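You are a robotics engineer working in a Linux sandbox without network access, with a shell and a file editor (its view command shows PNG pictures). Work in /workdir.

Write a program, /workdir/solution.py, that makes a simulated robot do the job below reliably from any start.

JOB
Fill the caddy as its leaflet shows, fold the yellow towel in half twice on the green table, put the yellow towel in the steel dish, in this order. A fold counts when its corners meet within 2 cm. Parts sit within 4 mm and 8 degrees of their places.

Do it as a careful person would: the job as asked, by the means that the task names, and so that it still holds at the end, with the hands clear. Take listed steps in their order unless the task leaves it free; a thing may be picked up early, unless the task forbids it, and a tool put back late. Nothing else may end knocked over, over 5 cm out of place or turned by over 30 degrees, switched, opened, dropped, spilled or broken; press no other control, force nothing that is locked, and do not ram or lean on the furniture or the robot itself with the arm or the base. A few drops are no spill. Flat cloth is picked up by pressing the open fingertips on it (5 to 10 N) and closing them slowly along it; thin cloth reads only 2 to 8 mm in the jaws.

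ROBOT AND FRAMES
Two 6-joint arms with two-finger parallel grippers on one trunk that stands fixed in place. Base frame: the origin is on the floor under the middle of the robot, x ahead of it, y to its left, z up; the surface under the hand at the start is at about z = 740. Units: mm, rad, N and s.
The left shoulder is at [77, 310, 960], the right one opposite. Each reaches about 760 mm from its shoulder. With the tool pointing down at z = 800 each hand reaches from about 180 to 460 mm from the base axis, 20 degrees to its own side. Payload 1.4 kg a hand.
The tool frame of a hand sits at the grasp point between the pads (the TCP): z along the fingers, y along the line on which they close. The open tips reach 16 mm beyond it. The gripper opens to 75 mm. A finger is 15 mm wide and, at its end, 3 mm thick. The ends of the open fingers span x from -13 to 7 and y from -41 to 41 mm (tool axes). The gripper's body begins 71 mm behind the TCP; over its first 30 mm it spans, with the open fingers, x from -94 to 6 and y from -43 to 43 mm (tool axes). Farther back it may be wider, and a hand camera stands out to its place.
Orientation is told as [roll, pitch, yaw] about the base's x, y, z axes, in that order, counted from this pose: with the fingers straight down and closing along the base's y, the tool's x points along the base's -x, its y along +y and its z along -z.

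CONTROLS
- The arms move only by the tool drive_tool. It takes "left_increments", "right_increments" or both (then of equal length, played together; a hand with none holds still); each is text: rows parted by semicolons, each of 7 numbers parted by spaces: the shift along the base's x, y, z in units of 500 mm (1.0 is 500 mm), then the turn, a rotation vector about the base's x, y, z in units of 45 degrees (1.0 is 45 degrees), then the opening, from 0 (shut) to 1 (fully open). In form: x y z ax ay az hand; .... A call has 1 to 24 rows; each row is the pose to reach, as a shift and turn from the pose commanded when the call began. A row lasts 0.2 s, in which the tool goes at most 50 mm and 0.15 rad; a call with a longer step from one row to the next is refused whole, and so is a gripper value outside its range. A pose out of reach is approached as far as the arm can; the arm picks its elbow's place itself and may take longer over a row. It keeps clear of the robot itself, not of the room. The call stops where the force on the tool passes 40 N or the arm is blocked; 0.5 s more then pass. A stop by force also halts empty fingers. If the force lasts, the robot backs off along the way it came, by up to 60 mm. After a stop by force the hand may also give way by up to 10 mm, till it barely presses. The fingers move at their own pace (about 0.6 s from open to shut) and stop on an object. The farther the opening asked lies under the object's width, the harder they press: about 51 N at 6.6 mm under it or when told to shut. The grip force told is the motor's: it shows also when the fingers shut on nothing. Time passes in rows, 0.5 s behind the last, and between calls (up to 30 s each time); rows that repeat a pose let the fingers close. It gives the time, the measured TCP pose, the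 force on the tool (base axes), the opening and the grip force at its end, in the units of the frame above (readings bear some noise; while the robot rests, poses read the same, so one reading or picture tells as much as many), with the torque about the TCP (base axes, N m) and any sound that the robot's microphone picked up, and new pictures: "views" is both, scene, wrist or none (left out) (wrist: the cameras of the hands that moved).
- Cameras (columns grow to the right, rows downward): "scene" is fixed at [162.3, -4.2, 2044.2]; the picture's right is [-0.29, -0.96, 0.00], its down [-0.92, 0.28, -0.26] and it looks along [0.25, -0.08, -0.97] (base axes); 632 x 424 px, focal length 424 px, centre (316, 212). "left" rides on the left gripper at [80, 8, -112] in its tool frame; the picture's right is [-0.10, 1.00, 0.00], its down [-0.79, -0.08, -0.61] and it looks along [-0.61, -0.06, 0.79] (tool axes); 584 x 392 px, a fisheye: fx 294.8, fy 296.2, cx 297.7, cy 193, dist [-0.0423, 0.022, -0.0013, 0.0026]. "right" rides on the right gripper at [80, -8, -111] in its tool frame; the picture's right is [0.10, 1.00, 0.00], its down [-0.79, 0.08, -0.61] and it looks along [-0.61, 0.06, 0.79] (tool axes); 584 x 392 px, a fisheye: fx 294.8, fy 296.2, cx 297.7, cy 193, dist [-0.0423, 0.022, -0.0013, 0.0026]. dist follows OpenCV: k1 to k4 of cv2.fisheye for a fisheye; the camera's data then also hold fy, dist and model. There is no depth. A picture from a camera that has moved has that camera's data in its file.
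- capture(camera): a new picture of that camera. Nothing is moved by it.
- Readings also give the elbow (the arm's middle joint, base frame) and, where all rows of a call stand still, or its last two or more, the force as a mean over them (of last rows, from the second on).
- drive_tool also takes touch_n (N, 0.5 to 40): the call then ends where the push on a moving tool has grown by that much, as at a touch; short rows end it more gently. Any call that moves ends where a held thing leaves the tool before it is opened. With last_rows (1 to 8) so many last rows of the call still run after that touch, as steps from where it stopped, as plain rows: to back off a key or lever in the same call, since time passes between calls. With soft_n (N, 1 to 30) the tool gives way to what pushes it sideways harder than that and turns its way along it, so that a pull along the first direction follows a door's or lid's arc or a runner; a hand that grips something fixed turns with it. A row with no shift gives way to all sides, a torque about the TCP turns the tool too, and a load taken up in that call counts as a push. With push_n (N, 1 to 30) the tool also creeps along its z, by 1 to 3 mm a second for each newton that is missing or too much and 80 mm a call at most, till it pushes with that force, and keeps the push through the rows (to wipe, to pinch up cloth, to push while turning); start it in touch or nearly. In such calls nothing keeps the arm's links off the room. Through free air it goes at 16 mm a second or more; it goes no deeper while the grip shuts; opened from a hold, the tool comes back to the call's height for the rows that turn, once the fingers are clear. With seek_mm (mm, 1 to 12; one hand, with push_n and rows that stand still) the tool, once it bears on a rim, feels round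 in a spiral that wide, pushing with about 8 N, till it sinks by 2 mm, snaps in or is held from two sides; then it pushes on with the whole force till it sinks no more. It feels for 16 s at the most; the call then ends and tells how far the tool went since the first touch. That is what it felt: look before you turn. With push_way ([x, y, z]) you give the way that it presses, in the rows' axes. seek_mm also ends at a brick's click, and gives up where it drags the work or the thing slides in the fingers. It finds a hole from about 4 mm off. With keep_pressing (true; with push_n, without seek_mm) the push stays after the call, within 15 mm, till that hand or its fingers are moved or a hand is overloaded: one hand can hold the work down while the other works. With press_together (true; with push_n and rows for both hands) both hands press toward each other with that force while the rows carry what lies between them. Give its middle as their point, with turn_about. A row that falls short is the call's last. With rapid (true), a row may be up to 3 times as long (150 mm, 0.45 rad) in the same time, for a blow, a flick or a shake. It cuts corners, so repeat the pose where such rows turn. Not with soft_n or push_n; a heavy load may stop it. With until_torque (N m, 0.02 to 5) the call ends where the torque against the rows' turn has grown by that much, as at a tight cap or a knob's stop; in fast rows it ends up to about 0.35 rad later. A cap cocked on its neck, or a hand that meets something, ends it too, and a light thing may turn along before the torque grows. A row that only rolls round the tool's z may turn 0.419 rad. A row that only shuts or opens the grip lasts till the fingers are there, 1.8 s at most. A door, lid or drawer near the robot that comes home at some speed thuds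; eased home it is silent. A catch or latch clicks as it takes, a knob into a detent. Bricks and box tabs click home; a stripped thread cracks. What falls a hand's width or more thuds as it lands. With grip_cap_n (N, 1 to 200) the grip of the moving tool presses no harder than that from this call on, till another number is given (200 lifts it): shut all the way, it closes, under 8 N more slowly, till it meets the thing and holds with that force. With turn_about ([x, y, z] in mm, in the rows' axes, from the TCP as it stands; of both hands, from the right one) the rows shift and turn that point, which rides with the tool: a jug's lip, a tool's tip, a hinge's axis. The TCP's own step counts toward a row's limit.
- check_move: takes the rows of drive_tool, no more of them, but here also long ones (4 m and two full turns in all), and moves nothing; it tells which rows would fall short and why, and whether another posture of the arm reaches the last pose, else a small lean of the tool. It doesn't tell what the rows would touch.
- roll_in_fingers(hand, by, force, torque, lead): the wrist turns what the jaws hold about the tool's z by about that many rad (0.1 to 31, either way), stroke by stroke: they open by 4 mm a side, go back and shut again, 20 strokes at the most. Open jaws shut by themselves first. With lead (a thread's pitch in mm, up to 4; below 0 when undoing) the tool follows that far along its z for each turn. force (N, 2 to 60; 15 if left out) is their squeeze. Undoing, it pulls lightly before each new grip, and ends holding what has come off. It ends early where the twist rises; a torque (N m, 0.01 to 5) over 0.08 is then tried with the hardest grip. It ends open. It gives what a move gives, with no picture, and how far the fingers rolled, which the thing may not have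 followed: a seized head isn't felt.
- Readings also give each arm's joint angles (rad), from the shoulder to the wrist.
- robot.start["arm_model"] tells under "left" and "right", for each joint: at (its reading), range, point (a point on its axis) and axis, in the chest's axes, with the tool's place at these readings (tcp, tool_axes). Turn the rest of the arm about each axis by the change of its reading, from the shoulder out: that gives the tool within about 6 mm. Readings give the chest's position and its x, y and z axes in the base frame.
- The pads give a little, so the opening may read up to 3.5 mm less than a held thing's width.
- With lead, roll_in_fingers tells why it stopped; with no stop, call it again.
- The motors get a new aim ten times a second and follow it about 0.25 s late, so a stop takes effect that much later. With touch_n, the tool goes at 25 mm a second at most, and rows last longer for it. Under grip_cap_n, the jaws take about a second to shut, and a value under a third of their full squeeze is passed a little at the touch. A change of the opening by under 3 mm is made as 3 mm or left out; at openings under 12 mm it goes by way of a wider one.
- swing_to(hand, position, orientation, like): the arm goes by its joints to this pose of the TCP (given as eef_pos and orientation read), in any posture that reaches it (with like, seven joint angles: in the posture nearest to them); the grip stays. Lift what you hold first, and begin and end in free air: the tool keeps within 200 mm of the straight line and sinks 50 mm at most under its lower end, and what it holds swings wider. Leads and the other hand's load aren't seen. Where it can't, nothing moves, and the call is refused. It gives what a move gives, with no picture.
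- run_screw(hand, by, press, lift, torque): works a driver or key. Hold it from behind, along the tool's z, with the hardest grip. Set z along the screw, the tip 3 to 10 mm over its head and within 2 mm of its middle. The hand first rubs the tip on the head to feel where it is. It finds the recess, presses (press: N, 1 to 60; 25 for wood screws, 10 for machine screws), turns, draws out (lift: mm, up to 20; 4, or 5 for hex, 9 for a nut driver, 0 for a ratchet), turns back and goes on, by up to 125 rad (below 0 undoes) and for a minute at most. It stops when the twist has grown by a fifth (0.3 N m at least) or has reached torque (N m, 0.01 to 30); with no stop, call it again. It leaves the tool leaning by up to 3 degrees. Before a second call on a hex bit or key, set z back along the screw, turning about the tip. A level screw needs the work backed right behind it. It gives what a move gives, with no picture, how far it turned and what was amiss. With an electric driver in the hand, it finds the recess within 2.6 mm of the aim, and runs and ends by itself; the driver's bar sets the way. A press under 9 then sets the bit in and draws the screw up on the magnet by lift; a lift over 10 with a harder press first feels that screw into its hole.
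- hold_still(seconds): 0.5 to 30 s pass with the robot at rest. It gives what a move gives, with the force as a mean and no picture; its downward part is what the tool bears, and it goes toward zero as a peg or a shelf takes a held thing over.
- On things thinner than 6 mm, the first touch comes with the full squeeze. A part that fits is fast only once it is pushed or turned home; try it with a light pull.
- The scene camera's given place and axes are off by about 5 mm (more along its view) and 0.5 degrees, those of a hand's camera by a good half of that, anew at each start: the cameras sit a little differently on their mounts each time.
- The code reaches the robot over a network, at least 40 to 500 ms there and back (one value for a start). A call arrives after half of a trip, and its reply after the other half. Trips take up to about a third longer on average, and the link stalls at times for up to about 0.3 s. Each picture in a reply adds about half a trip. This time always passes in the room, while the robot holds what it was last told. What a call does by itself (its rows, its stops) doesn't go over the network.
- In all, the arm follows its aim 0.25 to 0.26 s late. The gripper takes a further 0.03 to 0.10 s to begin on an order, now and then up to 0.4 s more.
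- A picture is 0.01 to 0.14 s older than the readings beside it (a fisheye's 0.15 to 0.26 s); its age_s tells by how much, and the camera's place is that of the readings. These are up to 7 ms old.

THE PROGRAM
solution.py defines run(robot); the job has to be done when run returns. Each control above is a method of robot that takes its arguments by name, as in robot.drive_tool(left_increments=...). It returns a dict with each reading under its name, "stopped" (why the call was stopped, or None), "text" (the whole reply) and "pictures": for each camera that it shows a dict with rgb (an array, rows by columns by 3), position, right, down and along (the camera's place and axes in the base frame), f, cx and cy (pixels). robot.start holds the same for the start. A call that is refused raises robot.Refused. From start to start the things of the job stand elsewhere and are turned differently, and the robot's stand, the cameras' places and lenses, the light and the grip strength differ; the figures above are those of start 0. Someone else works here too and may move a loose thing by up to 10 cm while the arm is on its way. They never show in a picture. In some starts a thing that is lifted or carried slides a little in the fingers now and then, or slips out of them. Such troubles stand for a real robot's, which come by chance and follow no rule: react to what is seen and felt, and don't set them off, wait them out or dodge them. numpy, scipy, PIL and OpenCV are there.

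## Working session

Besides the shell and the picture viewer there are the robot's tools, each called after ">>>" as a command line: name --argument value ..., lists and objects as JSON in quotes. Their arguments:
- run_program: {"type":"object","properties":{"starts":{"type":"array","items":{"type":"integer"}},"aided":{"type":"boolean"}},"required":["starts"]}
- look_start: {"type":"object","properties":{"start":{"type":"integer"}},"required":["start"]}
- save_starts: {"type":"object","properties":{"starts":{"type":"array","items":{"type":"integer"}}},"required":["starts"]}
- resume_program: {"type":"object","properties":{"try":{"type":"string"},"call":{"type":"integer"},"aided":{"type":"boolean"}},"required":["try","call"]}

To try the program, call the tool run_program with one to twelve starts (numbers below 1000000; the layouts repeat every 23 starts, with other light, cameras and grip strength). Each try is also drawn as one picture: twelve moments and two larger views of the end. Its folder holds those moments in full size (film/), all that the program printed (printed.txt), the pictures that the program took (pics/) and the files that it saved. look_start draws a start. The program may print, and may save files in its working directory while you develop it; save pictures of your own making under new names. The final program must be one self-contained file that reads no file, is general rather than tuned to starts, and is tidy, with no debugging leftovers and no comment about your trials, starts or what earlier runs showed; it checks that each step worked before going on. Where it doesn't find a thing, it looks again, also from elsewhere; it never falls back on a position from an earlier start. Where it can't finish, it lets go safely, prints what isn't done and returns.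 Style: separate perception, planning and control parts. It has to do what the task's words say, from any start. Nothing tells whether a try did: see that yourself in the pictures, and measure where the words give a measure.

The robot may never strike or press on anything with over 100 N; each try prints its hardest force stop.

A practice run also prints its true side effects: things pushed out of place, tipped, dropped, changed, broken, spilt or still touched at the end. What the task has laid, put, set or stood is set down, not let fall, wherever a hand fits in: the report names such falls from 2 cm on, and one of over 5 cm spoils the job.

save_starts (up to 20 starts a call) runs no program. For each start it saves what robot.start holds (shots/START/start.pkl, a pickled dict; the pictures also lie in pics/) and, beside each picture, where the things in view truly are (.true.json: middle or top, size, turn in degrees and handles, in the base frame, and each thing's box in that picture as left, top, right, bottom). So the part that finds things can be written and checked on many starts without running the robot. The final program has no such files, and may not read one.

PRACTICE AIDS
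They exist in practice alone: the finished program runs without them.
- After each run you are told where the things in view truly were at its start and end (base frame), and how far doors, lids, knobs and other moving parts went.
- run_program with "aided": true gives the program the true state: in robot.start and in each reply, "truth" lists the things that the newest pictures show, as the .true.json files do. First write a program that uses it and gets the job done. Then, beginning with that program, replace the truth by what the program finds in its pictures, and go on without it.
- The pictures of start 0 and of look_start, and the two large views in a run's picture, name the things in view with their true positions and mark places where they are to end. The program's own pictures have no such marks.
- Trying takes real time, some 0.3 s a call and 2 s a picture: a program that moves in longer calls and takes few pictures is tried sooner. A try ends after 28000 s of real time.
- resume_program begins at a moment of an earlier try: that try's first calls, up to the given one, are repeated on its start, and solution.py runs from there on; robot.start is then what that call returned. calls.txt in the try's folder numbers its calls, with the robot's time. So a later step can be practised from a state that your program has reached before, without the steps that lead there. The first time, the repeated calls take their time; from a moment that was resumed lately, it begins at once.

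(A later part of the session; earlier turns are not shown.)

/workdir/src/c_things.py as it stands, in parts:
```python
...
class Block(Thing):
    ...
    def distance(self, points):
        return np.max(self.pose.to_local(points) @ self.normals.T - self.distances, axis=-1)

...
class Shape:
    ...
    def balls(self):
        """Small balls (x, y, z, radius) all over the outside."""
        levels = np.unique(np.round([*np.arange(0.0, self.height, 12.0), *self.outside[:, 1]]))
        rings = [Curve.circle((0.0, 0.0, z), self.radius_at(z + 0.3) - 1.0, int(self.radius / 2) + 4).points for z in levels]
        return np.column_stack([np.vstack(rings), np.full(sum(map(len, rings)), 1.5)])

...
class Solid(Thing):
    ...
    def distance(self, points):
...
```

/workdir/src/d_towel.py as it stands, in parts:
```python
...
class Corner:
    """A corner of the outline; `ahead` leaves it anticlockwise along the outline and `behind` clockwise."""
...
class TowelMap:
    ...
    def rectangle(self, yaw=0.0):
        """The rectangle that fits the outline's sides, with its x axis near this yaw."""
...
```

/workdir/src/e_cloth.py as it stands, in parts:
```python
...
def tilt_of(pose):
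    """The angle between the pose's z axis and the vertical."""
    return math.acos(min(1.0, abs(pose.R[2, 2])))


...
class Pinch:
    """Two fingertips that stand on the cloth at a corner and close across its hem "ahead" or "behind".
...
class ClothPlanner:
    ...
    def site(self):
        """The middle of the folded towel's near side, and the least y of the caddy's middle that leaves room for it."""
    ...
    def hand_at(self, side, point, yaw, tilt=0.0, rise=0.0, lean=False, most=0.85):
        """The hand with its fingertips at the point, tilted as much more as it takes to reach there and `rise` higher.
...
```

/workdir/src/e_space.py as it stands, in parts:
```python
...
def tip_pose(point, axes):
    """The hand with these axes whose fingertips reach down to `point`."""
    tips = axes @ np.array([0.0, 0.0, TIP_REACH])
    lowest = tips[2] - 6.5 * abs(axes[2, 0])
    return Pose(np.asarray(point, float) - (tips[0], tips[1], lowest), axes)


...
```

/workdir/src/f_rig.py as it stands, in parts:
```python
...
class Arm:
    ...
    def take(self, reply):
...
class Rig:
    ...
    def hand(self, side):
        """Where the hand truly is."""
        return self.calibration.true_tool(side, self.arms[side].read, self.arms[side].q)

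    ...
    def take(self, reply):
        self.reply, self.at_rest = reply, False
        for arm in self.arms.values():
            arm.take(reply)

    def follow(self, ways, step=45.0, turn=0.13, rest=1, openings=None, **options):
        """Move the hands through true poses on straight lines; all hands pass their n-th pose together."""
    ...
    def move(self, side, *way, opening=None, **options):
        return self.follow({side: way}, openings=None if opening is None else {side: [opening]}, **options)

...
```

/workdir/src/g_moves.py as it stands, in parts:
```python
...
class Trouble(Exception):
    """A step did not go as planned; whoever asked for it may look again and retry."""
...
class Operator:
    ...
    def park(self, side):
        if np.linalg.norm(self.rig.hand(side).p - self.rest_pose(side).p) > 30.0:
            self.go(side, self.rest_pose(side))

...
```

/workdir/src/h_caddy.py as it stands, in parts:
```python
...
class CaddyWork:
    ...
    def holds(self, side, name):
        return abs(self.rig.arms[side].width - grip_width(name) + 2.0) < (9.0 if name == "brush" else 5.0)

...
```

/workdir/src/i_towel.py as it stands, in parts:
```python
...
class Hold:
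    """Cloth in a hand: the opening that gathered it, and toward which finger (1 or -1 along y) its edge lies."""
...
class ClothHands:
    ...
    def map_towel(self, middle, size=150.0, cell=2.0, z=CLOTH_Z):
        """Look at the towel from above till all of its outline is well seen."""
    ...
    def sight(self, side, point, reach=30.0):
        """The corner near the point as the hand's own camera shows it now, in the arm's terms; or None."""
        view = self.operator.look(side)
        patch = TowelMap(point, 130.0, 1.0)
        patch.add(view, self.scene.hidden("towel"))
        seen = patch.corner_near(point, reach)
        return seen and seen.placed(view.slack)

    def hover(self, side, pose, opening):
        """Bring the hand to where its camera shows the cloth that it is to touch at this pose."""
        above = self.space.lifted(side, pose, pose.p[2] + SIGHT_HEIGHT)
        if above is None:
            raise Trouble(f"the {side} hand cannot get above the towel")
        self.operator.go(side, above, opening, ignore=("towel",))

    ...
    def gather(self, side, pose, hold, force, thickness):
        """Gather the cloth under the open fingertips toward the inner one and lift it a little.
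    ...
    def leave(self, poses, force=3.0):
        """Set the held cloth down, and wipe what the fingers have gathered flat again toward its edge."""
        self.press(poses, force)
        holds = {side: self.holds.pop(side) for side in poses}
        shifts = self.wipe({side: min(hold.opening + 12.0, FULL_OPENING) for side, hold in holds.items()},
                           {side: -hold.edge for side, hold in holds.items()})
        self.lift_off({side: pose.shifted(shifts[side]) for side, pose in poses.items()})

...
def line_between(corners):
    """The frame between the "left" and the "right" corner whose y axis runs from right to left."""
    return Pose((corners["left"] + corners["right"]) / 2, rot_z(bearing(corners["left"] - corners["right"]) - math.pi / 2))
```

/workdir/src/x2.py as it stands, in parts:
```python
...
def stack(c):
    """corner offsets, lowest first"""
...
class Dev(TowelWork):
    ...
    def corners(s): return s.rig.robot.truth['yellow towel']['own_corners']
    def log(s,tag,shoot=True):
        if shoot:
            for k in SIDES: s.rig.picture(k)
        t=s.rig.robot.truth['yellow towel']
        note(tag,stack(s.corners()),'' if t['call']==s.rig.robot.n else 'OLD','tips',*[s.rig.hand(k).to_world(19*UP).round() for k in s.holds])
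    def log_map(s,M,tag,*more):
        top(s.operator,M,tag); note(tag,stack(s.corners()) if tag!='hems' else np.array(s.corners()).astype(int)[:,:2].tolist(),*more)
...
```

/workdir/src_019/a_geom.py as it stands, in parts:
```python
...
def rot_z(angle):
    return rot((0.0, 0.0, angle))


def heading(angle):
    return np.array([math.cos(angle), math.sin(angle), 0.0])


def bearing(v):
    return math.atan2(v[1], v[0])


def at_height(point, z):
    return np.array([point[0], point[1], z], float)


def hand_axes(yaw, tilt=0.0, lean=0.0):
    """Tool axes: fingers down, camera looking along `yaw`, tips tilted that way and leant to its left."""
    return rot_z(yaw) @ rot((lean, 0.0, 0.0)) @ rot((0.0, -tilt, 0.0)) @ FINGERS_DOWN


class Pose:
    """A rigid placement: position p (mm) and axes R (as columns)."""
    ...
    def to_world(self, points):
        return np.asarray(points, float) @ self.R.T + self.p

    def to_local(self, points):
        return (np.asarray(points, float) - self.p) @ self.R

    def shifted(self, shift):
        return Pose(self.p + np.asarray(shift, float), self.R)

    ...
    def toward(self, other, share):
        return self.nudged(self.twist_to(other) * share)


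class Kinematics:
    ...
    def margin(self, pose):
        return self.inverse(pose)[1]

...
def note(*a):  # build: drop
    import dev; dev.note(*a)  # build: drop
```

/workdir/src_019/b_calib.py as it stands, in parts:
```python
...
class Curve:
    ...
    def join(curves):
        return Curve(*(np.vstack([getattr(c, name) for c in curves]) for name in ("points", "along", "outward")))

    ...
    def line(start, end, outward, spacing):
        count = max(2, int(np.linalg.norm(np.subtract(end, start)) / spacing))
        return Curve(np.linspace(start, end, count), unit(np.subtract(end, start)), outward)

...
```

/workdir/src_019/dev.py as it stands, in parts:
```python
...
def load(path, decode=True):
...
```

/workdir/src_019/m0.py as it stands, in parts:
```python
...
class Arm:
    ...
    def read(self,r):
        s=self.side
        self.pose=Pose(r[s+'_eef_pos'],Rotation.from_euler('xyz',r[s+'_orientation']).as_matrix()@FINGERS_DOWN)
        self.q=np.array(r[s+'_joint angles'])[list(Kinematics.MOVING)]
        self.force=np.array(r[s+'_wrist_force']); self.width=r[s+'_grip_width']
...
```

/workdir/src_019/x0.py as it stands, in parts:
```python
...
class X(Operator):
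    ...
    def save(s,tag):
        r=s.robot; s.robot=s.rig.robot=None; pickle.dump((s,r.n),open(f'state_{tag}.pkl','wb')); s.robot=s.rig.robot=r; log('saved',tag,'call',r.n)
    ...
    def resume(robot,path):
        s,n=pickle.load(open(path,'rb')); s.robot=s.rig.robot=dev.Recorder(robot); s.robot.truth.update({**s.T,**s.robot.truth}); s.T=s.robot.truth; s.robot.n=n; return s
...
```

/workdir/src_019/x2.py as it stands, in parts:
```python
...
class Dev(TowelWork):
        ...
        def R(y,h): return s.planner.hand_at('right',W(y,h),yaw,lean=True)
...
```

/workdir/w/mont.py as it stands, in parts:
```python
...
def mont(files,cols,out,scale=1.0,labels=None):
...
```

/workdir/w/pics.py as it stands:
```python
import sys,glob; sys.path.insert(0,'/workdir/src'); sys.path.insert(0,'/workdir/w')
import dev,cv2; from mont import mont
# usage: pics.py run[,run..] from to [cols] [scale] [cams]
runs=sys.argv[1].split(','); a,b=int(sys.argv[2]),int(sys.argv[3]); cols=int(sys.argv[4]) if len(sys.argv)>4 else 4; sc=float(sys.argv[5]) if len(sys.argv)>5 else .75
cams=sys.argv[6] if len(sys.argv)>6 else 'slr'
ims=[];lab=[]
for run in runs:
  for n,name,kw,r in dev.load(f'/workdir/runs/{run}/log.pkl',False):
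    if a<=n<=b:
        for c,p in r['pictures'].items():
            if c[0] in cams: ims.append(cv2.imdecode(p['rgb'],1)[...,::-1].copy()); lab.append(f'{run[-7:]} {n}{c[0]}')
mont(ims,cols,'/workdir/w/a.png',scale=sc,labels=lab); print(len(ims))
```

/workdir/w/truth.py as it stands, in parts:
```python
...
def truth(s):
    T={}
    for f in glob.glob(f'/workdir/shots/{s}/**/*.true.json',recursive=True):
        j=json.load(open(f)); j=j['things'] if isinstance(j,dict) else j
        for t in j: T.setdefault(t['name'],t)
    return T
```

```bash
cd /workdir; cat w/fake.py | head -40; cat src/dev.py; grep -rh -o "would meet[^\"]*" runs/0*/calls.txt | sort | uniq -c | head; python - <<'E'
import pickle
s=pickle.load(open('/workdir/shots/0/start.pkl','rb'))
for j in s['arm_model']['right']['joints'] if 'joints' in s['arm_model']['right'] else s['arm_model']['right'].items(): print(j)
E
```

```text
"""offline smoke test: a kinematic stand-in robot with recorded pictures"""
import sys,os; sys.path.insert(0,'/workdir/w'); sys.path.insert(0,'/workdir/src'); os.chdir('/tmp/rp')
from x2 import *; from h1 import loadmap
op=pickle.load(open('/workdir/runs/019_start35/state_caddy.pkl','rb'))[0]; C=ClothPlanner(op.space); print(C.site()[0].p,C.site()[1])
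F=loadmap('/workdir/runs/019_start35/map_302.pkl')[0].rectangle(); P=C.flip(F); print(F.frame.p,F.size,[p.p.round() for p in P])
F=loadmap('/workdir/runs/019_start35/map_328.pkl')[0].rectangle(); print(F.frame.p,C.spine_hand(F,48.).p,[(p.p.round(),round(tilt_of(p),2)) for p in C.into_dish(105,143)])
import glob
for r in sorted(glob.glob('/workdir/runs/01[89]*/state_caddy.pkl')):
    op=pickle.load(open(r,'rb'))[0]; C=ClothPlanner(op.space); site,y=C.site(); cal=op.calibration
    if y>cal.caddy.p[1]: cal.state[cal.CADDY][1]=y; op.scene.follow_caddy()
    ins={'left':16,'right':16}; R=Rectangle(site.shifted((105,0,0)),np.array([198,282.]),np.zeros(3)); w=C.into_dish(105,143)
    print(r[14:25],site.p[:2].round(),round(y),op.scene.things['dish'].pose.p[:2].round(),[int(bool(C.hem_hands(site,ins,*s))) for s in ((50,110),(-40,400),*DRAPE,(330,12),(290,12),(240,12))],bool(C.flip(R)),w and round(tilt_of(w[-1]),2))
"""Development-only helpers (recording)."""
import pickle, cv2, numpy as np, time
class Recorder:
    def __init__(self, robot):
        self._r = robot; self.Refused = robot.Refused; self.start = robot.start; self.n = 0
        self.f = open('log.pkl', 'wb'); self._save('start', {}, robot.start); self.last = robot.start; self.truth = {}
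        self._truth(robot.start); REC[0] = self
    def _truth(self, r):
        t = r.get('truth')
        if t:
            for th in (t['things'] if isinstance(t, dict) else t):
                self.truth[th['name']] = dict(th, call=self.n)
    def _save(self, name, kw, r):
        r = dict(r); r['pictures'] = {c: dict(p, rgb=cv2.imencode('.png', p['rgb'])[1]) for c, p in r.get('pictures', {}).items()}
        pickle.dump((self.n, name, kw, r), self.f); self.f.flush()
    def __getattr__(self, name):
        fn = getattr(self._r, name)
        def call(**kw):
            self.n += 1
            r = fn(**kw); self._save(name, kw, r); self._truth(r); self.last = r
            return r
        return call
def load(path, decode=True):
    out = []
    with open(path, 'rb') as f:
        while True:
            try: n, name, kw, r = pickle.load(f)
            except (EOFError, pickle.UnpicklingError): break
            if decode:
                for p in r['pictures'].values(): p['rgb'] = cv2.imdecode(p['rgb'], 1)
            out.append((n, name, kw, r))
    return out
REC=[None]
def note(*a):
    np.set_printoptions(precision=1,suppress=True,linewidth=170)
    with open('dbg.txt','a') as f: print(REC[0].n if REC[0] else '',*[round(float(x),2) if isinstance(x,(float,np.floating)) else x for x in a],file=f)
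('at', [0.54995, 0.29147, 0.0, 1.56975, 1.28526, 1.56643, 0.54838])
('range', [[-2.58309, 3.01942], [-1.53589, 2.05949], [0.0, 0.0], [0.03491, 3.05433], [-1.53589, 1.53589], [0.03491, 3.10669], [-2.05949, 2.05949]])
('point', [[60.0, -300.0, -40.9], [77.0, -289.5, 0.0], [77.0, -289.5, 0.0], [141.7, -249.9, 252.9], [356.5, -118.2, 240.2], [389.9, -97.8, 166.0], [356.0, -118.4, 130.9]])
('axis', [[0.0, 0.0, 1.0], [-0.5227, 0.8525, 0.0], [0.0, 0.0, 0.0], [-0.5227, 0.8525, 0.0], [-0.5227, 0.8525, 0.0], [-0.8525, -0.5227, 0.005], [-0.0065, 0.001, -1.0]])
('slides', [False, False, False, False, False, False, False])
('tcp', [311.1, -118.3, 0.2])
('tool_axes', [[-1.0, -0.0016, 0.0065], [-0.0016, 1.0, 0.0011], [-0.0065, 0.001, -1.0]])
```

```bash
mkdir -p /tmp/rp; cd /tmp/rp; cat > /workdir/w/r1.py <<'E'
import sys; sys.path.insert(0,'/workdir/src')
from x2 import *
op=pickle.load(open('/workdir/runs/022_start50/state_caddy.pkl','rb'))[0]; sp=op.space
def best(line,span,ahead,h=2.):
    opts={}
    for s in SIDES:
        p=line.to_world((ahead,OUTWARD[s]*span/2,h)); yaw=bearing(-OUTWARD[s]*line.R[:,1]); opts[s]=[]
        for t in np.arange(-.2,.71,.1):
            P=tip_pose(p,hand_axes(yaw,t)); k=sp.kinematics[s]; m=min(k.margin(P),k.margin(P.shifted(45*UP))+.04)
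            if m>.12 and min(b.gap(sp.balls(s,P,50.)) for b in sp.body)>10: opts[s].append((t,sp.balls(s,P,50.)))
    r=[(max(abs(a),abs(b))+.1*(abs(a)+abs(b)),a,b,g) for a,A in opts['left'] for b,B in opts['right'] for g in [sp.gap(A,B)] if g>38]
    return min(r)[1:] if r else None
f=lambda r:'   -   ' if r is None else '%+.1f%+.1f'%r[:2]
for sign in (1,-1):
  for phi in (25,35,45,55):
    print('phi1',sign*phi)
    for x in (280,310,340):
        row=[]
        for y in (-160,-120,-80,-40,0,40):
            a=math.radians(sign*phi); S=np.array([x,y,743.])
            L1=Pose(S,rot_z(a)); L1=L1.shifted(L1.R@(0,-sign*139,0)); L2=Pose(S,rot_z(a-sign*math.pi/2)); L2=L2.shifted(L2.R@(0,sign*97,0))
            row.append(f(best(L1,246,25))+'|'+f(best(L2,168,30)))
        print(x,'   '.join(row))
E
python /workdir/w/r1.py
```

```text
phi1 25
280    -   |   -      +0.2-0.2|   -      +0.0+0.0|   -      +0.0+0.0|   -      +0.0+0.0|   -      +0.0+0.0|   -   
310    -   |   -         -   |   -      +0.1+0.0|   -      +0.0+0.0|   -      +0.0+0.0|   -      +0.0+0.0|   -   
340    -   |   -         -   |   -      +0.1+0.0|   -      +0.0+0.0|   -      +0.0+0.0|   -      +0.0+0.0|   -   
phi1 35
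280    -   |   -         -   |   -         -   |+0.3+0.4   +0.0+0.0|   -      +0.0+0.0|   -      +0.0+0.0|   -   
310    -   |   -         -   |   -         -   |+0.2+0.5   +0.1-0.1|+0.1+0.6   +0.0+0.0|-0.1+0.7   +0.0+0.0|   -   
340    -   |   -         -   |   -         -   |-0.1+0.7   +0.1-0.1|+0.0+0.7   +0.0+0.0|-0.2+0.7   +0.0+0.0|   -   
phi1 45
280    -   |+0.3+0.4      -   |+0.3+0.4      -   |+0.3+0.4      -   |+0.3+0.4   +0.1-0.1|+0.3+0.4   +0.0+0.0|+0.1+0.6
310    -   |   -         -   |+0.3+0.4      -   |+0.3+0.4      -   |+0.3+0.4   +0.2-0.2|+0.2+0.5   +0.0+0.0|+0.1+0.6
340    -   |   -         -   |   -         -   |+0.2+0.5      -   |+0.3+0.4      -   |+0.2+0.5   +0.0+0.0|+0.0+0.7
phi1 55
280    -   |+0.3+0.4      -   |+0.3+0.4      -   |+0.3+0.4      -   |+0.3+0.4      -   |+0.3+0.4      -   |+0.3+0.4
310    -   |+0.3+0.4      -   |+0.3+0.4      -   |+0.3+0.4      -   |+0.3+0.4      -   |+0.3+0.4      -   |+0.3+0.4
340    -   |   -         -   |+0.3+0.4      -   |+0.3+0.4      -   |+0.3+0.4      -   |+0.3+0.4      -   |+0.3+0.4
phi1 -25
280 +0.0+0.0|   -      +0.0+0.0|   -      +0.0+0.0|   -      +0.0+0.0|   -      +0.0+0.0|   -      +0.0+0.0|   -   
310 +0.0+0.0|   -      +0.0+0.0|   -      +0.0+0.0|   -      +0.0+0.0|   -      +0.0+0.0|   -      +0.0+0.0|   -   
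340 +0.0+0.0|   -      +0.0+0.0|   -      +0.0+0.0|   -      +0.0+0.0|   -      +0.0+0.0|   -      +0.0+0.0|   -   
phi1 -35
280 +0.0+0.0|   -      +0.0+0.0|   -      +0.0+0.0|   -      +0.0+0.0|   -      +0.0+0.0|   -      +0.0+0.0|   -   
310 +0.0+0.0|   -      +0.0+0.0|   -      +0.0+0.0|   -      +0.0+0.0|   -      +0.0+0.0|+0.7-0.1   -0.1+0.1|+0.6+0.1
340    -   |   -      +0.0+0.0|   -      +0.0+0.0|   -      +0.0+0.0|   -      +0.0+0.0|+0.7-0.2   -0.1+0.1|+0.7+0.0
phi1 -45
280 +0.0+0.0|   -      +0.0+0.0|   -      +0.0+0.0|+0.7-0.1   +0.0+0.0|+0.6+0.1   -0.1+0.1|+0.4+0.3      -   |+0.3+0.4
310    -   |   -      +0.0+0.0|   -      +0.0+0.0|+0.7-0.2   +0.0+0.0|+0.6+0.1   -0.2+0.2|+0.5+0.2      -   |+0.3+0.4
340    -   |   -         -   |   -      +0.0+0.0|+0.7-0.2   +0.0+0.0|+0.7+0.0      -   |+0.5+0.2      -   |+0.4+0.3
phi1 -55
280    -   |   -      -0.1+0.1|+0.7+0.0   -0.1+0.1|+0.5+0.2      -   |+0.3+0.4      -   |+0.3+0.4      -   |+0.3+0.4
310    -   |   -         -   |+0.7-0.1   -0.2+0.2|+0.6+0.1      -   |+0.4+0.3      -   |+0.3+0.4      -   |+0.3+0.4
340    -   |   -         -   |+0.7-0.1      -   |+0.6+0.1      -   |+0.4+0.3      -   |+0.3+0.4      -   |+0.3+0.4
```

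```bash
cd /workdir; cat > /tmp/p.py <<'E'
import sys; sys.path.insert(0,'/workdir/src'); sys.path.insert(0,'/workdir/w')
import dev,cv2; from mont import mont
ims=[];lab=[]
for run,ns in (('50',(254,255,267,268,276,277)),('54',(252,253,265,266,274,275)),('55',(277,278,290,291,299,300))):
  for n,name,kw,r in dev.load(f'/workdir/runs/022_start{run}/log.pkl',False):
    if n in ns:
        for c,p in r['pictures'].items(): ims.append(cv2.imdecode(p['rgb'],1)[20:330,140:450,::-1].copy()); lab.append(f'{run} {n}{c[0]}')
mont(ims,6,'/workdir/w/a.png',scale=1.0,labels=lab)
E
python /tmp/p.py; grep -n "DISH_" src/c_things.py | head; python - <<'E'
import sys; sys.path.insert(0,'/workdir/w'); from truth import truth
import numpy as np
for s in range(23):
    t=truth(s); print(s,*[(k[:6],np.round(t[k].get('centre',t[k].get('middle',t[k].get('top',[0,0])))[:2]).astype(int).tolist()) for k in t if any(w in k for w in('table','dish','caddy','towel'))])
E
```

```text
299:DISH_HALF = np.array([142.5, 107.5, 15.0])
300:DISH_FLOOR = TABLE_Z + 4.0
342:    points = grid.points(TABLE_Z + 2 * DISH_HALF[2])
344:    score, pose = search_slab(layer, grid, np.radians(np.arange(-90.0, 90.0, 2.0)), DISH_HALF[:2], lambda local: True)
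345:    return Block.box(pose.shifted(DISH_HALF[2] * UP), DISH_HALF) if score > 0.3 else None
0 ('wooden', [334, 148]) ('yellow', [457, -196]) ('green ', [610, -150]) ('steel ', [445, -535])
1 ('wooden', [309, 180]) ('yellow', [526, -230]) ('green ', [560, -200]) ('steel ', [395, -585])
2 ('wooden', [283, 381]) ('yellow', [476, -36]) ('green ', [560, 0]) ('steel ', [395, -385])
3 ('wooden', [233, 109]) ('yellow', [326, -301]) ('green ', [460, -250]) ('steel ', [295, -635])
4 ('wooden', [289, 181]) ('yellow', [442, -159]) ('green ', [560, -150]) ('steel ', [395, -535])
5 ('wooden', [375, 71]) ('yellow', [443, -212]) ('green ', [560, -200]) ('steel ', [395, -585])
6 ('wooden', [261, 223]) ('yellow', [405, -77]) ('green ', [510, -100]) ('steel ', [345, -485])
7 ('wooden', [307, 35]) ('yellow', [458, -186]) ('green ', [560, -200]) ('steel ', [395, -585])
8 ('wooden', [250, 231]) ('yellow', [402, -67]) ('green ', [510, -100]) ('steel ', [345, -485])
9 ('wooden', [217, 151]) ('yellow', [411, -200]) ('green ', [460, -150]) ('steel ', [295, -535])
10 ('wooden', [291, 224]) ('yellow', [428, -141]) ('green ', [560, -100]) ('steel ', [395, -485])
11 ('wooden', [340, 323]) ('yellow', [465, -84]) ('green ', [610, -50]) ('steel ', [445, -435])
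12 ('wooden', [295, 86]) ('yellow', [452, -309]) ('green ', [560, -250]) ('steel ', [395, -635])
13 ('wooden', [295, 181]) ('yellow', [359, -212]) ('green ', [510, -150]) ('steel ', [345, -535])
14 ('wooden', [201, -19]) ('yellow', [356, -201]) ('green ', [460, -150]) ('steel ', [295, -535]) ('caddy ', [658, 73])
15 ('wooden', [374, 253]) ('yellow', [436, -116]) ('green ', [560, -100]) ('steel ', [395, -485])
16 ('wooden', [343, 300]) ('yellow', [498, -118]) ('green ', [610, -50]) ('steel ', [445, -435])
17 ('wooden', [381, -35]) ('yellow', [474, -293]) ('green ', [560, -250]) ('steel ', [395, -635])
18 ('wooden', [363, 275]) ('yellow', [507, -69]) ('green ', [560, -50]) ('steel ', [395, -435])
19 ('wooden', [300, 267]) ('yellow', [523, -22]) ('green ', [560, 0]) ('steel ', [395, -385])
20 ('wooden', [281, 131]) ('yellow', [418, -132]) ('green ', [560, -150]) ('steel ', [395, -535])
21 ('wooden', [292, 138]) ('yellow', [463, -144]) ('green ', [560, -150]) ('steel ', [395, -535])
22 ('wooden', [292, 184]) ('yellow', [501, -202]) ('green ', [560, -150]) ('steel ', [395, -535])
```

View /workdir/w/a.png

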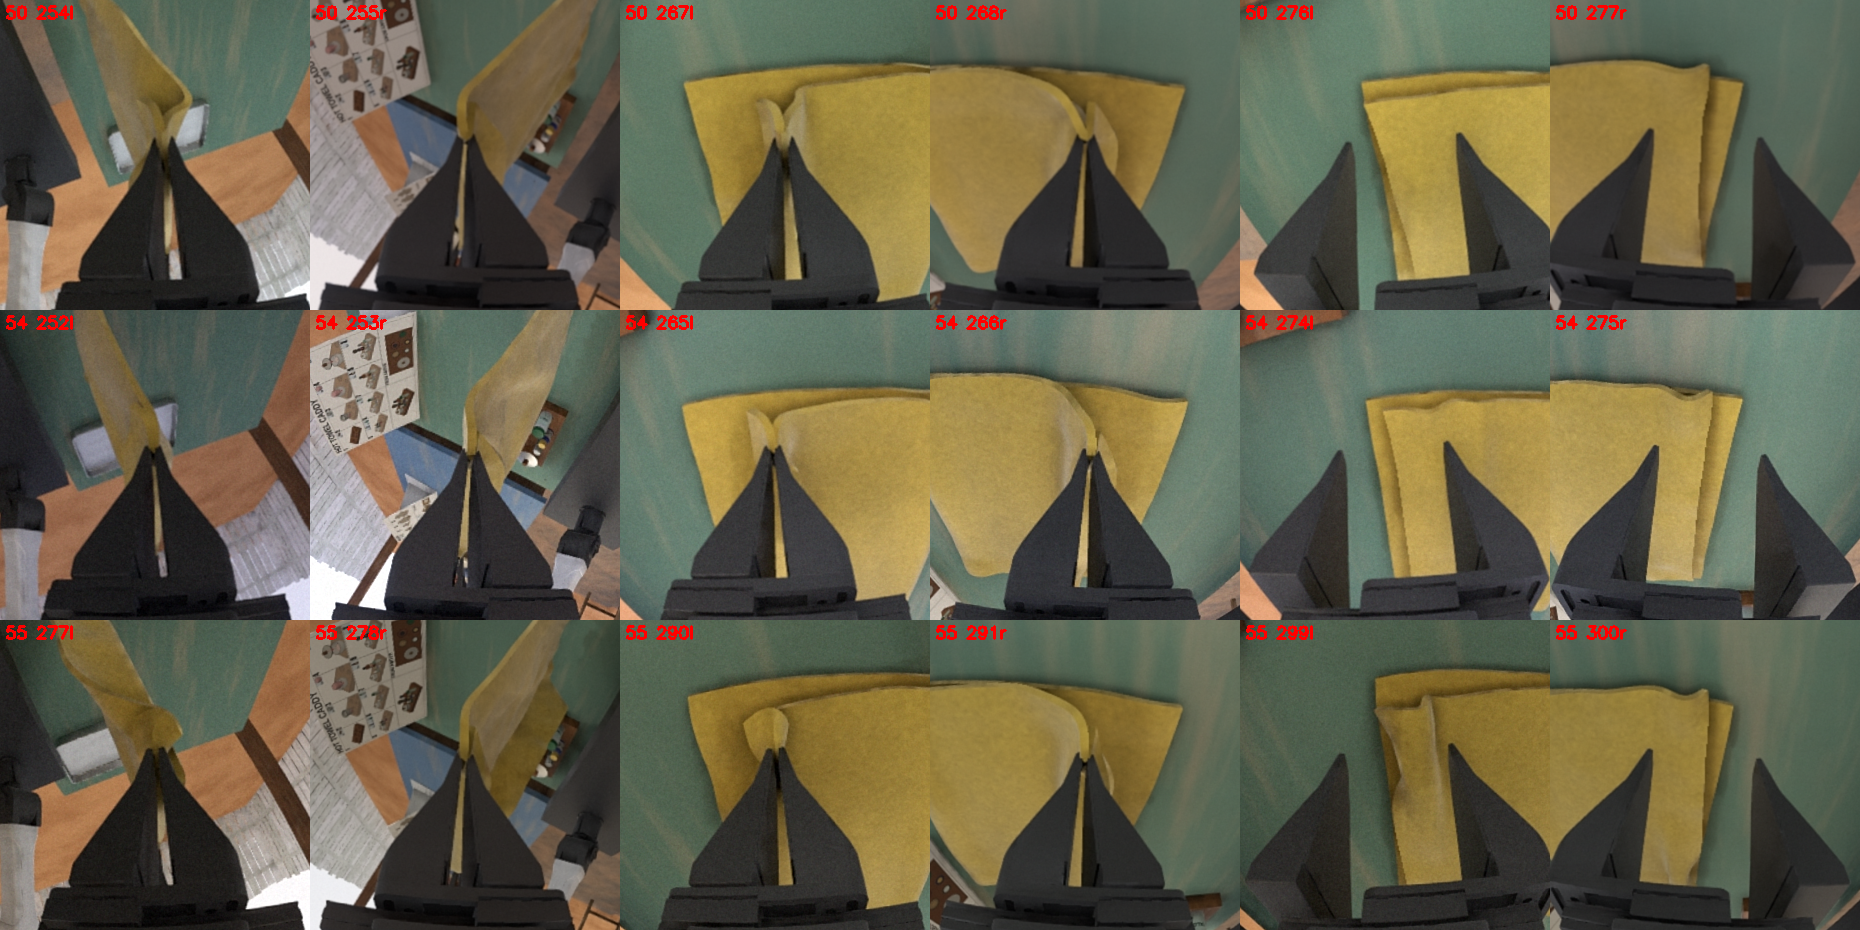

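```bash
cd /workdir
cp -r src src_022; for r in 48 50 54 55; do grep -h "f1 pairs\|saved f1" runs/022_start$r/dbg.txt | cut -c1-150; done
cat > src/x3.py <<'E'
"""dev-only: fold 2 by two hands, carry"""
from x2 import *
class Fold:
    def __init__(s,span,length,opening,force,thickness,depth,tilts,inset): s.__dict__.update(locals())
F2=Fold(195.,278.,52.,11.,(6.5,14.),35.,{'left':.35,'right':.5},24.)
def rc(F,x,y):
    c=F.corner(x,y); a,b=(c.R[:,0],c.R[:,1]) if x*y>0 else (c.R[:,1],c.R[:,0]); return Corner(c.p,a,b,0.,0)
class Dev3(Dev):
    def pinch2(s,side,corner,f,reach):
        for opening,force in ((f.opening,f.force),(f.opening+8,f.force+4)):
            def mk(c):
                p=Pinch(side,c,'ahead' if side=='left' else 'behind',1.,f.tilts[side],opening); d=(f.inset-p.inset)*heading(p.yaw); p.inner+=d; p.point+=d; p.inset=f.inset; p.point[2]+=4
                return p,s.planner.hand_at(side,p.point,p.yaw,p.tilt,45.)
            p,P=mk(corner); s.hover(side,P,opening); seen=s.sight(side,corner.point,reach); note('sight',side,seen and (seen.point-corner.point,seen.flaw,seen.ahead*10,seen.behind*10)); s.log('hover')
            corner=seen; p,P=mk(corner); note('pose',P.p,tilt_of(P),p.yaw)
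            if s.gather(side,P,Hold(opening,-np.sign(P.R[:,1]@p.inward),p),force,f.thickness): return
        raise Trouble('no pinch')
    def hands2(s,f,line,ahead,h,lean=True):
        return {k:s.planner.hand_at(k,line.to_world((ahead,OUTWARD[k]*(f.span/2-f.inset-1.5),h)),bearing(-OUTWARD[k]*line.R[:,1]),f.tilts[k],0. if lean else 45.,lean,1.1) for k in SIDES}
    def carry2(s,f,line,way,step=25.,rest=1):
        st=[s.hands2(f,line,*w) for w in way]; ok=s.rig.follow({k:[q[k] for q in st] for k in SIDES},step=step,rest=rest)
        note('carry',way[-1],'gap',s.space.gap(*[s.space.balls(k,st[-1][k],10.) for k in SIDES]),[s.rig.arms[k].width for k in SIDES],'' if ok else s.rig.reply['text'][:300])
    def lower2(s,f,line,reach):
        found={}
        for k in SIDES:
            seen=s.sight(k,line.to_world((0,OUTWARD[k]*f.span/2,0)),reach); note('lower',k,seen and (seen.point,seen.flaw,seen.inward*10))
            if seen: found[k]=seen.point
        return found
    def fold2(s,F,f=F2,phi=.4,travel=170.):
        f.span=F.size[0]-4; s.operator.park('left'); S=rc(F,-1,1); s.pinch2('right',S,f,25.); s.log('right')
        p=s.holds['right'].pinch; ang=math.pi/2-2*math.atan(math.exp(-travel/195)); end=S.point+F.frame.R@(10,-travel,0)
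        way=[s.planner.hand_at('right',at_height(S.point+k*(end-S.point)+rot_z(k*ang)@(p.inner-S.point),CLOTH_Z+h),p.yaw+k*ang,p.tilt,lean=True) for k,h in ((.2,45),(.5,55),(1,45))]
        s.rig.move('right',*way,step=20.); s.log('stepped')
        G=rc(F,1,1); R=rot_z(.6*ang); G=Corner(end+rot_z(ang)@(G.point-S.point),R@G.ahead,R@G.behind,0.,0); note('expect',G.point)
        s.pinch2('left',G,f,70.); s.log('both'); site=Pose((330,-70,CLOTH_Z),rot_z(phi))
        now=line_between({k:at_height(s.rig.hand(k).p,CLOTH_Z) for k in SIDES}); s.carry2(f,now,[(0,60)]); s.carry2(f,now.toward(site,.5),[(0,180)],rest=0)
        s.carry2(f,site,[(-10,290)],rest=3); s.log('hang'); s.carry2(f,site,[(15,255),(85,190),(185,100)]); s.log('apex')
        s.carry2(f,site,[(130,90),(80,60)],22.); c=s.lower2(f,site.shifted((10,0,0)),65.); s.log('near',False)
        line=line_between(c); s.carry2(f,line,[(f.depth+15,45)],15.); c.update(s.lower2(f,line,15.)); s.log('before',False)
        s.leave(s.hands2(f,line_between(c),f.depth+2,11.,False),4.); s.log('left'); return line_between(c)
def fold2(robot,run,tag):
    op,F,lower=resume(robot,f'/workdir/runs/{run}/state_{tag}.pkl'); T=Dev3(op)
    try: line=T.fold2(F)
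    except Trouble as e: return print('TROUBLE',e)
    M=T.map_towel(line.to_world((70,0,0)),100.,1.5); F=M.rectangle(bearing(line.R[:,0])); T.log_map(M,'f2',F.frame.p,F.size,F.stray); save(op,'f2',F); print(stack(T.corners()))
E
cat > solution.py <<'E'
import sys; sys.path.insert(0,'/workdir/src')
from x3 import *
def run(robot): fold2(robot,'022_start54','f1b')
E
python -c "import sys; sys.path.insert(0,'src'); import x3"
```

```text
327 f1 pairs [311,92,743][14,-9,8] [311,-182,743][19,-4,5] [410.  -51.6 743. ] [202.  279.8] 6
327 saved f1
378 f1 pairs [289,90,743][11,-6,9] [305,-184,743][14,-4,5] [394.7 -48.6 743. ] [200.5 282.9] 4
378 saved f1b
284 f1 pairs [343,74,743][-1,-11,7] [314,-198,743][22,-13,4] [419.  -69.4 743. ] [202.3 284.2] 5
284 saved f1
336 f1 pairs [344,75,743][-2,-11,8] [302,-194,743][19,-15,2] [414.2 -71.1 743. ] [201.5 284.5] 6
336 saved f1b
282 f1 pairs [337,91,743][10,-5,7] [322,-181,743][21,-6,5] [423.2 -58.  743. ] [200.8 288.1] 5
282 saved f1
333 f1 pairs [317,89,743][6,-3,7] [312,-184,743][15,-5,6] [409.  -54.2 743. ] [200.2 284.4] 5
333 saved f1b
307 f1 pairs [372,89,743][-4,-17,8] [325,-181,743][16,-14,4] [440.6 -70.5 743. ] [197.4 289.9] 7
307 saved f1
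360 f1 pairs [370,87,743][-19,-19,4] [320,-180,743][11,-13,4] [436.4 -69.5 743. ] [198.2 285.1] 6
360 saved f1b
```

>>> resume_program --try "022_start54" --call 333 --aided true

```text
start 54: the program ran to its end; ended at 605 s after 20 calls; force stops 0; side effects: face towel is still touched; picture: runs/023_start54/film.png
truly, at the start (base frame, mm): wooden caddy middle [250.0, 231.0, 752.0], turned -95.0 degrees; lather bowl middle [384.0, 204.0, 761.0], turned -94.0 degrees; lather brush middle [252.0, 383.0, 785.0], turned -72.0 degrees; wax stick middle [560.0, 437.0, 768.0], turned -12.0 degrees; aftershave flask middle [431.0, 91.0, 785.0], turned -108.0 degrees; talc shaker middle [447.0, 218.0, 777.0], turned -97.0 degrees; beard oil middle [537.0, 152.0, 772.0], turned -37.0 degrees; soap cake middle [513.0, 29.0, 753.0], turned 155.0 degrees; bowl lid middle [487.0, 307.0, 753.0], turned 87.0 degrees; yellow towel middle [402.0, -67.0, 758.0], its own corners [[403.0, 20.0, 743.0], [307.0, -121.0, 749.0], [417.0, -231.0, 743.0], [489.0, -41.0, 743.0]], 35% lying open; green table top [510.0, -100.0, 740.0], turned -90.0 degrees; steel dish top [345.0, -485.0, 744.0], turned -90.0 degrees; caddy leaflet middle [725.0, 228.0, 873.0], turned -95.0 degrees; steel dish middle [345.0, -485.0, 755.0], turned -90.0 degrees
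truly, at the end (base frame, mm): wooden caddy middle [280.0, 257.0, 752.0], turned -90.0 degrees; lather bowl middle [267.0, 324.0, 768.0], turned -72.0 degrees; lather brush middle [301.0, 261.0, 792.0], turned -166.0 degrees; wax stick middle [251.0, 262.0, 775.0], turned -70.0 degrees; aftershave flask middle [299.0, 214.0, 792.0], turned -115.0 degrees; talc shaker middle [265.0, 170.0, 784.0], turned -118.0 degrees; beard oil middle [247.0, 217.0, 779.0], turned -90.0 degrees; bowl lid middle [268.0, 323.0, 796.0], turned 91.0 degrees; yellow towel middle [427.0, -115.0, 750.0], its own corners [[349.0, -131.0, 747.0], [354.0, -122.0, 756.0], [397.0, -259.0, 749.0], [382.0, -261.0, 743.0]], 40% lying open; green table top [510.0, -100.0, 740.0], turned -90.0 degrees; caddy leaflet middle [725.0, 228.0, 873.0], turned -95.0 degrees; steel dish middle [345.0, -485.0, 755.0], turned -90.0 degrees
TROUBLE the left hand was stopped on its way
```

```bash
cd /workdir; cat runs/023_start54/dbg.txt | cut -c1-330; python w/pics.py 023_start54 333 400 4 0.8
```

```text
336 sight right (array([ 1.8, -1.7,  0.3]), 1.650914938442368, array([  0., -10.,  -0.]), array([10. ,  0.3,  0. ]))
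338 hover pairs [317,89,743][6,-3,7] [312,-184,743][15,-5,6]  tips
338 pose [326.5  52.7 764.8] 0.5 0.03
343 pinch right 52.0 11.0 tilt 28.5 width 8.2
346 right pairs [311,52,742][7,-4,4] [307,-175,743][14,-5,6]  tips [330.  30. 749.]
350 stepped pairs [350,-131,748][4,9,9] [382,-261,743][15,3,6]  tips [ 368. -121.  768.]
350 expect [461.3  58.6 743. ]
352 cut t: 603.6
left_eef_pos: [463.1, 23.3, 858.8]
left_orientation: [-0.014, 0.297, -2.69]
left_wrist_force: [-0.1, -0.2, 0.6]
left_ft_torque: [-0.02, 0.02, 0.02]
left_grip_width: 52.0
left_finger_force: 0.0
left_joint angles: [0.78, 0.775, 0.0, 1.318, 0.962, 1.855,
353 cut t: 604.5
left_eef_pos: [463.1, 23.3, 858.7]
left_orientation: [-0.014, 0.297, -2.688]
left_wrist_force: [-0.5, 0.3, 0.2]
left_ft_torque: [-0.05, 0.02, -0.02]
left_grip_width: 52.0
left_finger_force: 0.1
left_joint angles: [0.78, 0.775, 0.0, 1.318, 0.962, 1.855
7
```

View /workdir/w/a.png

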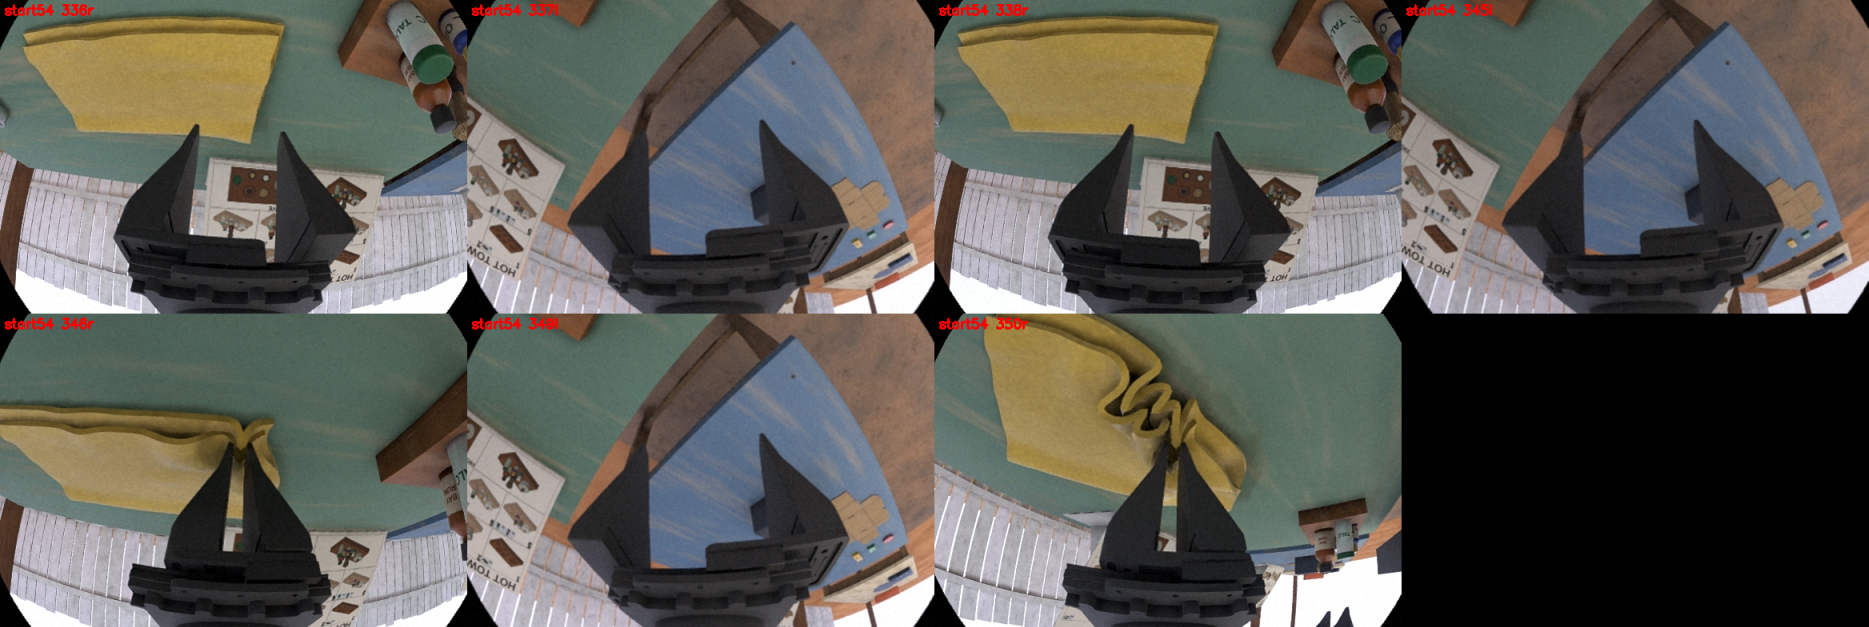

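```bash
cd /workdir; python - <<'E'
import sys; sys.path.insert(0,'src'); import dev
for n,name,kw,r in dev.load('runs/023_start54/log.pkl',False):
    if n in(352,353): print(r['text'][-500:]); print(r['left_joint angles'])
E
```

```text
rm; short by 6.0 mm and 0.017 rad)
right_eef_pos: [364.9, -117.0, 787.0]
right_orientation: [-0.047, -0.468, 0.794]
right_wrist_force: [0.7, 0.7, -0.6]
right_ft_torque: [0.02, -0.04, -0.05]
right_grip_width: 7.7
right_finger_force: 10.4
right_joint angles: [0.536, 0.367, 0.0, 2.269, 0.04, 1.501, -0.23]
right_elbow: [159.0, -240.9, 1206.1]
left joints allow a turn about the tool's z of: [0.0, -3.84]
chest position: [-0.1, 0.1, 959.9]
chest axes: [[1.0, 0.0, 0.0], [0.0, 1.0, 0.0], [0.0, 0.0, 1.0]]
[0.78, 0.775, 0.0, 1.318, 0.962, 1.855, -1.92]
m; short by 10.0 mm and 0.035 rad)
right_eef_pos: [364.9, -117.1, 787.0]
right_orientation: [-0.047, -0.468, 0.794]
right_wrist_force: [0.0, 0.2, 0.0]
right_ft_torque: [-0.01, -0.03, -0.05]
right_grip_width: 7.7
right_finger_force: 10.0
right_joint angles: [0.536, 0.367, 0.0, 2.269, 0.04, 1.501, -0.23]
right_elbow: [159.0, -240.9, 1206.1]
left joints allow a turn about the tool's z of: [0.0, -3.84]
chest position: [-0.1, 0.1, 959.9]
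chest axes: [[1.0, 0.0, 0.0], [0.0, 1.0, 0.0], [0.0, 0.0, 1.0]]
[0.78, 0.775, 0.0, 1.318, 0.962, 1.855, -1.92]
```

View /workdir/runs/023_start54/film.png

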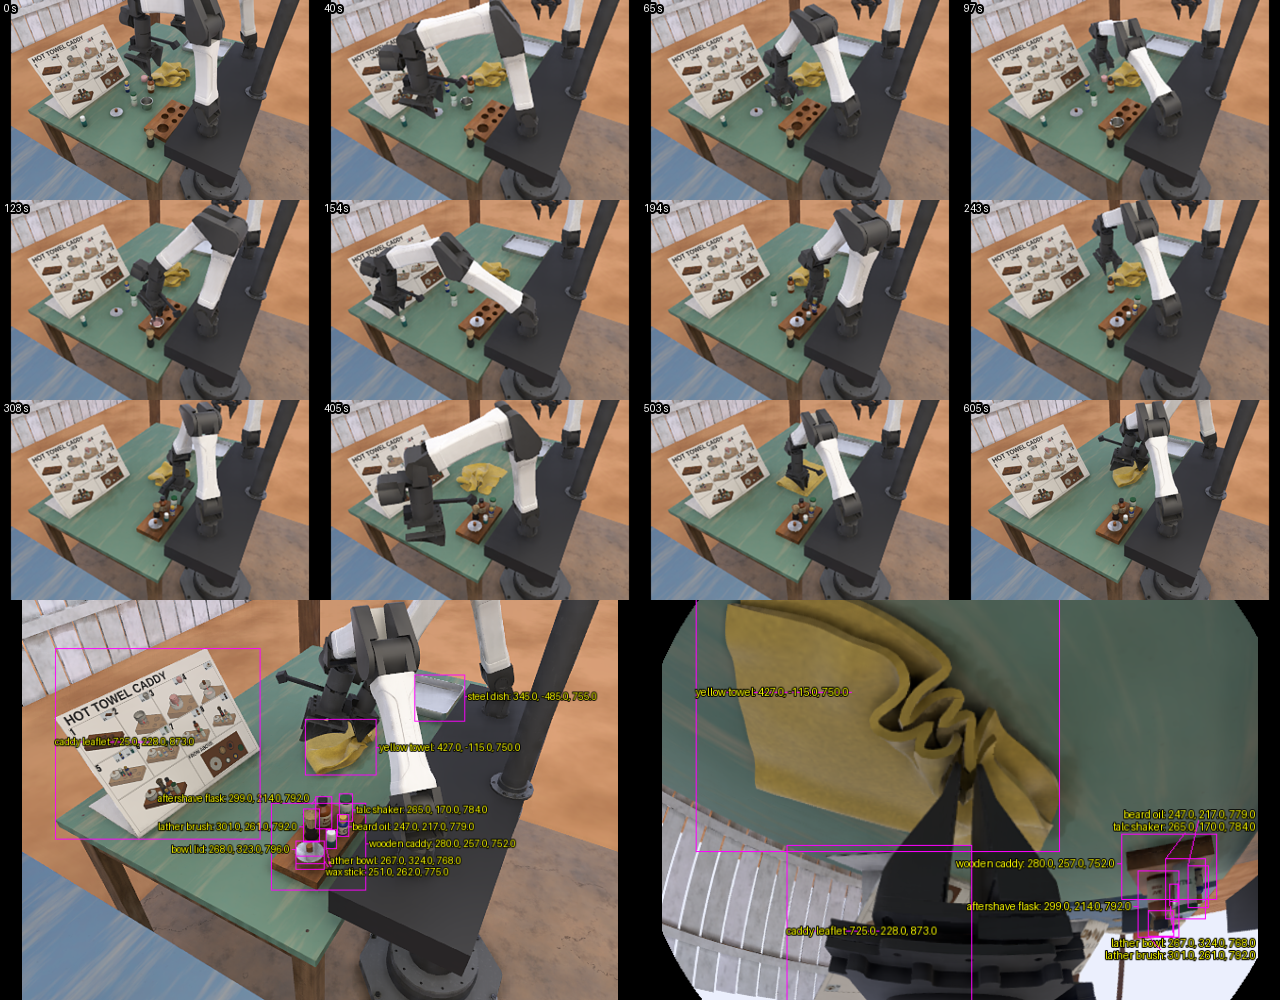

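```bash
cd /workdir; python - <<'E'
import sys,glob; sys.path.insert(0,'src'); import dev,numpy as np,re
for n,name,kw,r in dev.load('runs/023_start54/log.pkl',False):
    if n==352: print([l for l in r['text'].split('\n') if 'short' in l]); print(kw['left_increments'].count(';')+1)
Q=[];T={}
for f in glob.glob('runs/022*/log.pkl')+glob.glob('runs/019*/log.pkl'):
    for n,name,kw,r in dev.load(f,False):
        for s in('left','right'):
            if s+'_joint angles' in r: Q.append(r[s+'_joint angles'])
        for m in re.findall(r'(\w+) joints allow a turn about the tool\'s z of: \[(.*?), (.*?)\]',r['text']):
            T.setdefault(round(float(m[1])-float(m[2]),1),[]).append(r[m[0]+'_joint angles'][6])
Q=np.array(Q); print(np.sort(Q,0)[[0,5,-6,-1]]); print({k:(len(v),v[:3]) for k,v in T.items()})
E
```

```text
['left hand out of reach, approached as far as the arm can: row 20 (row 20: the arm would meet the other arm; short by 6.0 mm and 0.017 rad)']
21
[[-1.065 -0.752  0.     0.26  -0.602  0.702 -1.983]
 [-0.934 -0.649  0.     0.293 -0.529  0.724 -1.951]
 [ 1.232  1.447  0.     2.742  1.501  2.164  1.963]
 [ 1.246  1.546  0.     2.78   1.525  2.169  1.981]]
{4.2: (3702, [0.119, -0.241, 0.105]), 4.0: (660, [0.234, -0.03, -0.031]), 4.4: (717, [-0.065, 0.063, 1.183]), 1.4: (28, [1.052, 0.73, 0.731]), 1.2: (32, [1.93, 1.932, 1.925]), 0.5: (20, [1.901, 1.902, -1.782]), 1.0: (26, [1.412, -1.52, -1.368]), 1.6: (19, [-1.534, 0.035, -0.997]), 3.8: (50, [0.002, 1.599, 1.604]), 4.5: (28, [0.668, 0.677, -1.03]), 1.7: (10, [-1.042, -0.264, -0.264]), 3.0: (21, [-0.789, -0.267, -0.265]), 2.1: (3, [-0.801, 0.651, 0.698]), 3.1: (9, [-0.803, -0.824, -0.017]), 3.7: (54, [-0.279, -0.834, -0.059]), 3.5: (37, [-0.834, -0.059, -0.862]), 0.9: (19, [-1.686, -1.433, -1.433]), 0.2: (8, [-1.396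, 1.728, 1.728]), 0.3: (3, [-0.222, -1.918, -1.957]), 2.4: (1, [-0.222]), 1.9: (4, [0.038, 0.724, 0.759]), 3.3: (19, [-0.225, -0.061, -0.061]), 2.8: (8, [0.651, 0.005, 0.005]), 2.6: (6, [0.005, 0.274, 0.274]), 4.7: (8, [0.028, 0.077, 0.707]), 0.7: (10, [1.576, 1.576, 1.639]), 0.0: (4, [-1.061, -0.894, -1.953]), 4.9: (1, [0.646])}
```

```bash
cd /tmp/rp; cat > /workdir/w/g1.py <<'E'
import sys,glob; sys.path.insert(0,'/workdir/src')
from x2 import *
op=pickle.load(open('/workdir/runs/022_start54/state_caddy.pkl','rb'))[0]; sp=op.space
res=[]
for f in sorted(glob.glob('/workdir/runs/0[12]*/log.pkl')):
    best=999
    for n,name,kw,r in dev.load(f,False):
        if name!='drive_tool': continue
        for a in op.rig.arms.values(): a.take(r)
        L,R=op.rig.arms['left'],op.rig.arms['right']
        if np.linalg.norm(L.read.p-R.read.p)>300: continue
        A,B=[sp.balls(k,op.rig.arms[k].read,op.rig.arms[k].width) for k in SIDES]; D=distance.cdist(A[:,:3],B[:,:3])-A[:,3:]-B[:,3]; i,j=np.unravel_index(D.argmin(),D.shape)
        if 'other arm' in r['text']: print(f[14:27],n,'MEET',round(D.min()),L.read.to_local(A[i,:3]),R.read.to_local(B[j,:3]))
        else: best=min(best,D.min())
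    res.append(round(best))
print(sorted(res)[:20])
E
python /workdir/w/g1.py
```

```text
011_start10/l 57 MEET 34 [ -81.8   11.6 -166.3] [-88.    7.6 -72. ]
011_start2/lo 60 MEET 28 [ -83.1    6.  -166.3] [-88.   -7.6 -72. ]
011_start2/lo 66 MEET 33 [ -83.1    6.  -166.3] [ -44.   -0. -135.]
011_start2/lo 67 MEET 24 [ -82.    10.9 -166.3] [ -41.8  -39.5 -166.3]
011_start2/lo 80 MEET 34 [ -69.6   30.2 -166.3] [ -58.1  -37.  -166.3]
011_start2/lo 85 MEET 30 [ -69.6   30.2 -166.3] [ -58.3  -36.9 -166.3]
019_start43/l 359 MEET 19 [ -83.5    1.8 -166.3] [-88.  -22.8 -72. ]
023_start54/l 352 MEET -11 [-88.  38. -72.] [-88.   22.8 -72. ]
023_start54/l 353 MEET -11 [-88.  38. -72.] [-88.   22.8 -72. ]
[13, 18, 21, 24, 25, 26, 28, 31, 33, 34, 35, 37, 41, 44, 47, 50, 86, 119, 145, 153]
```

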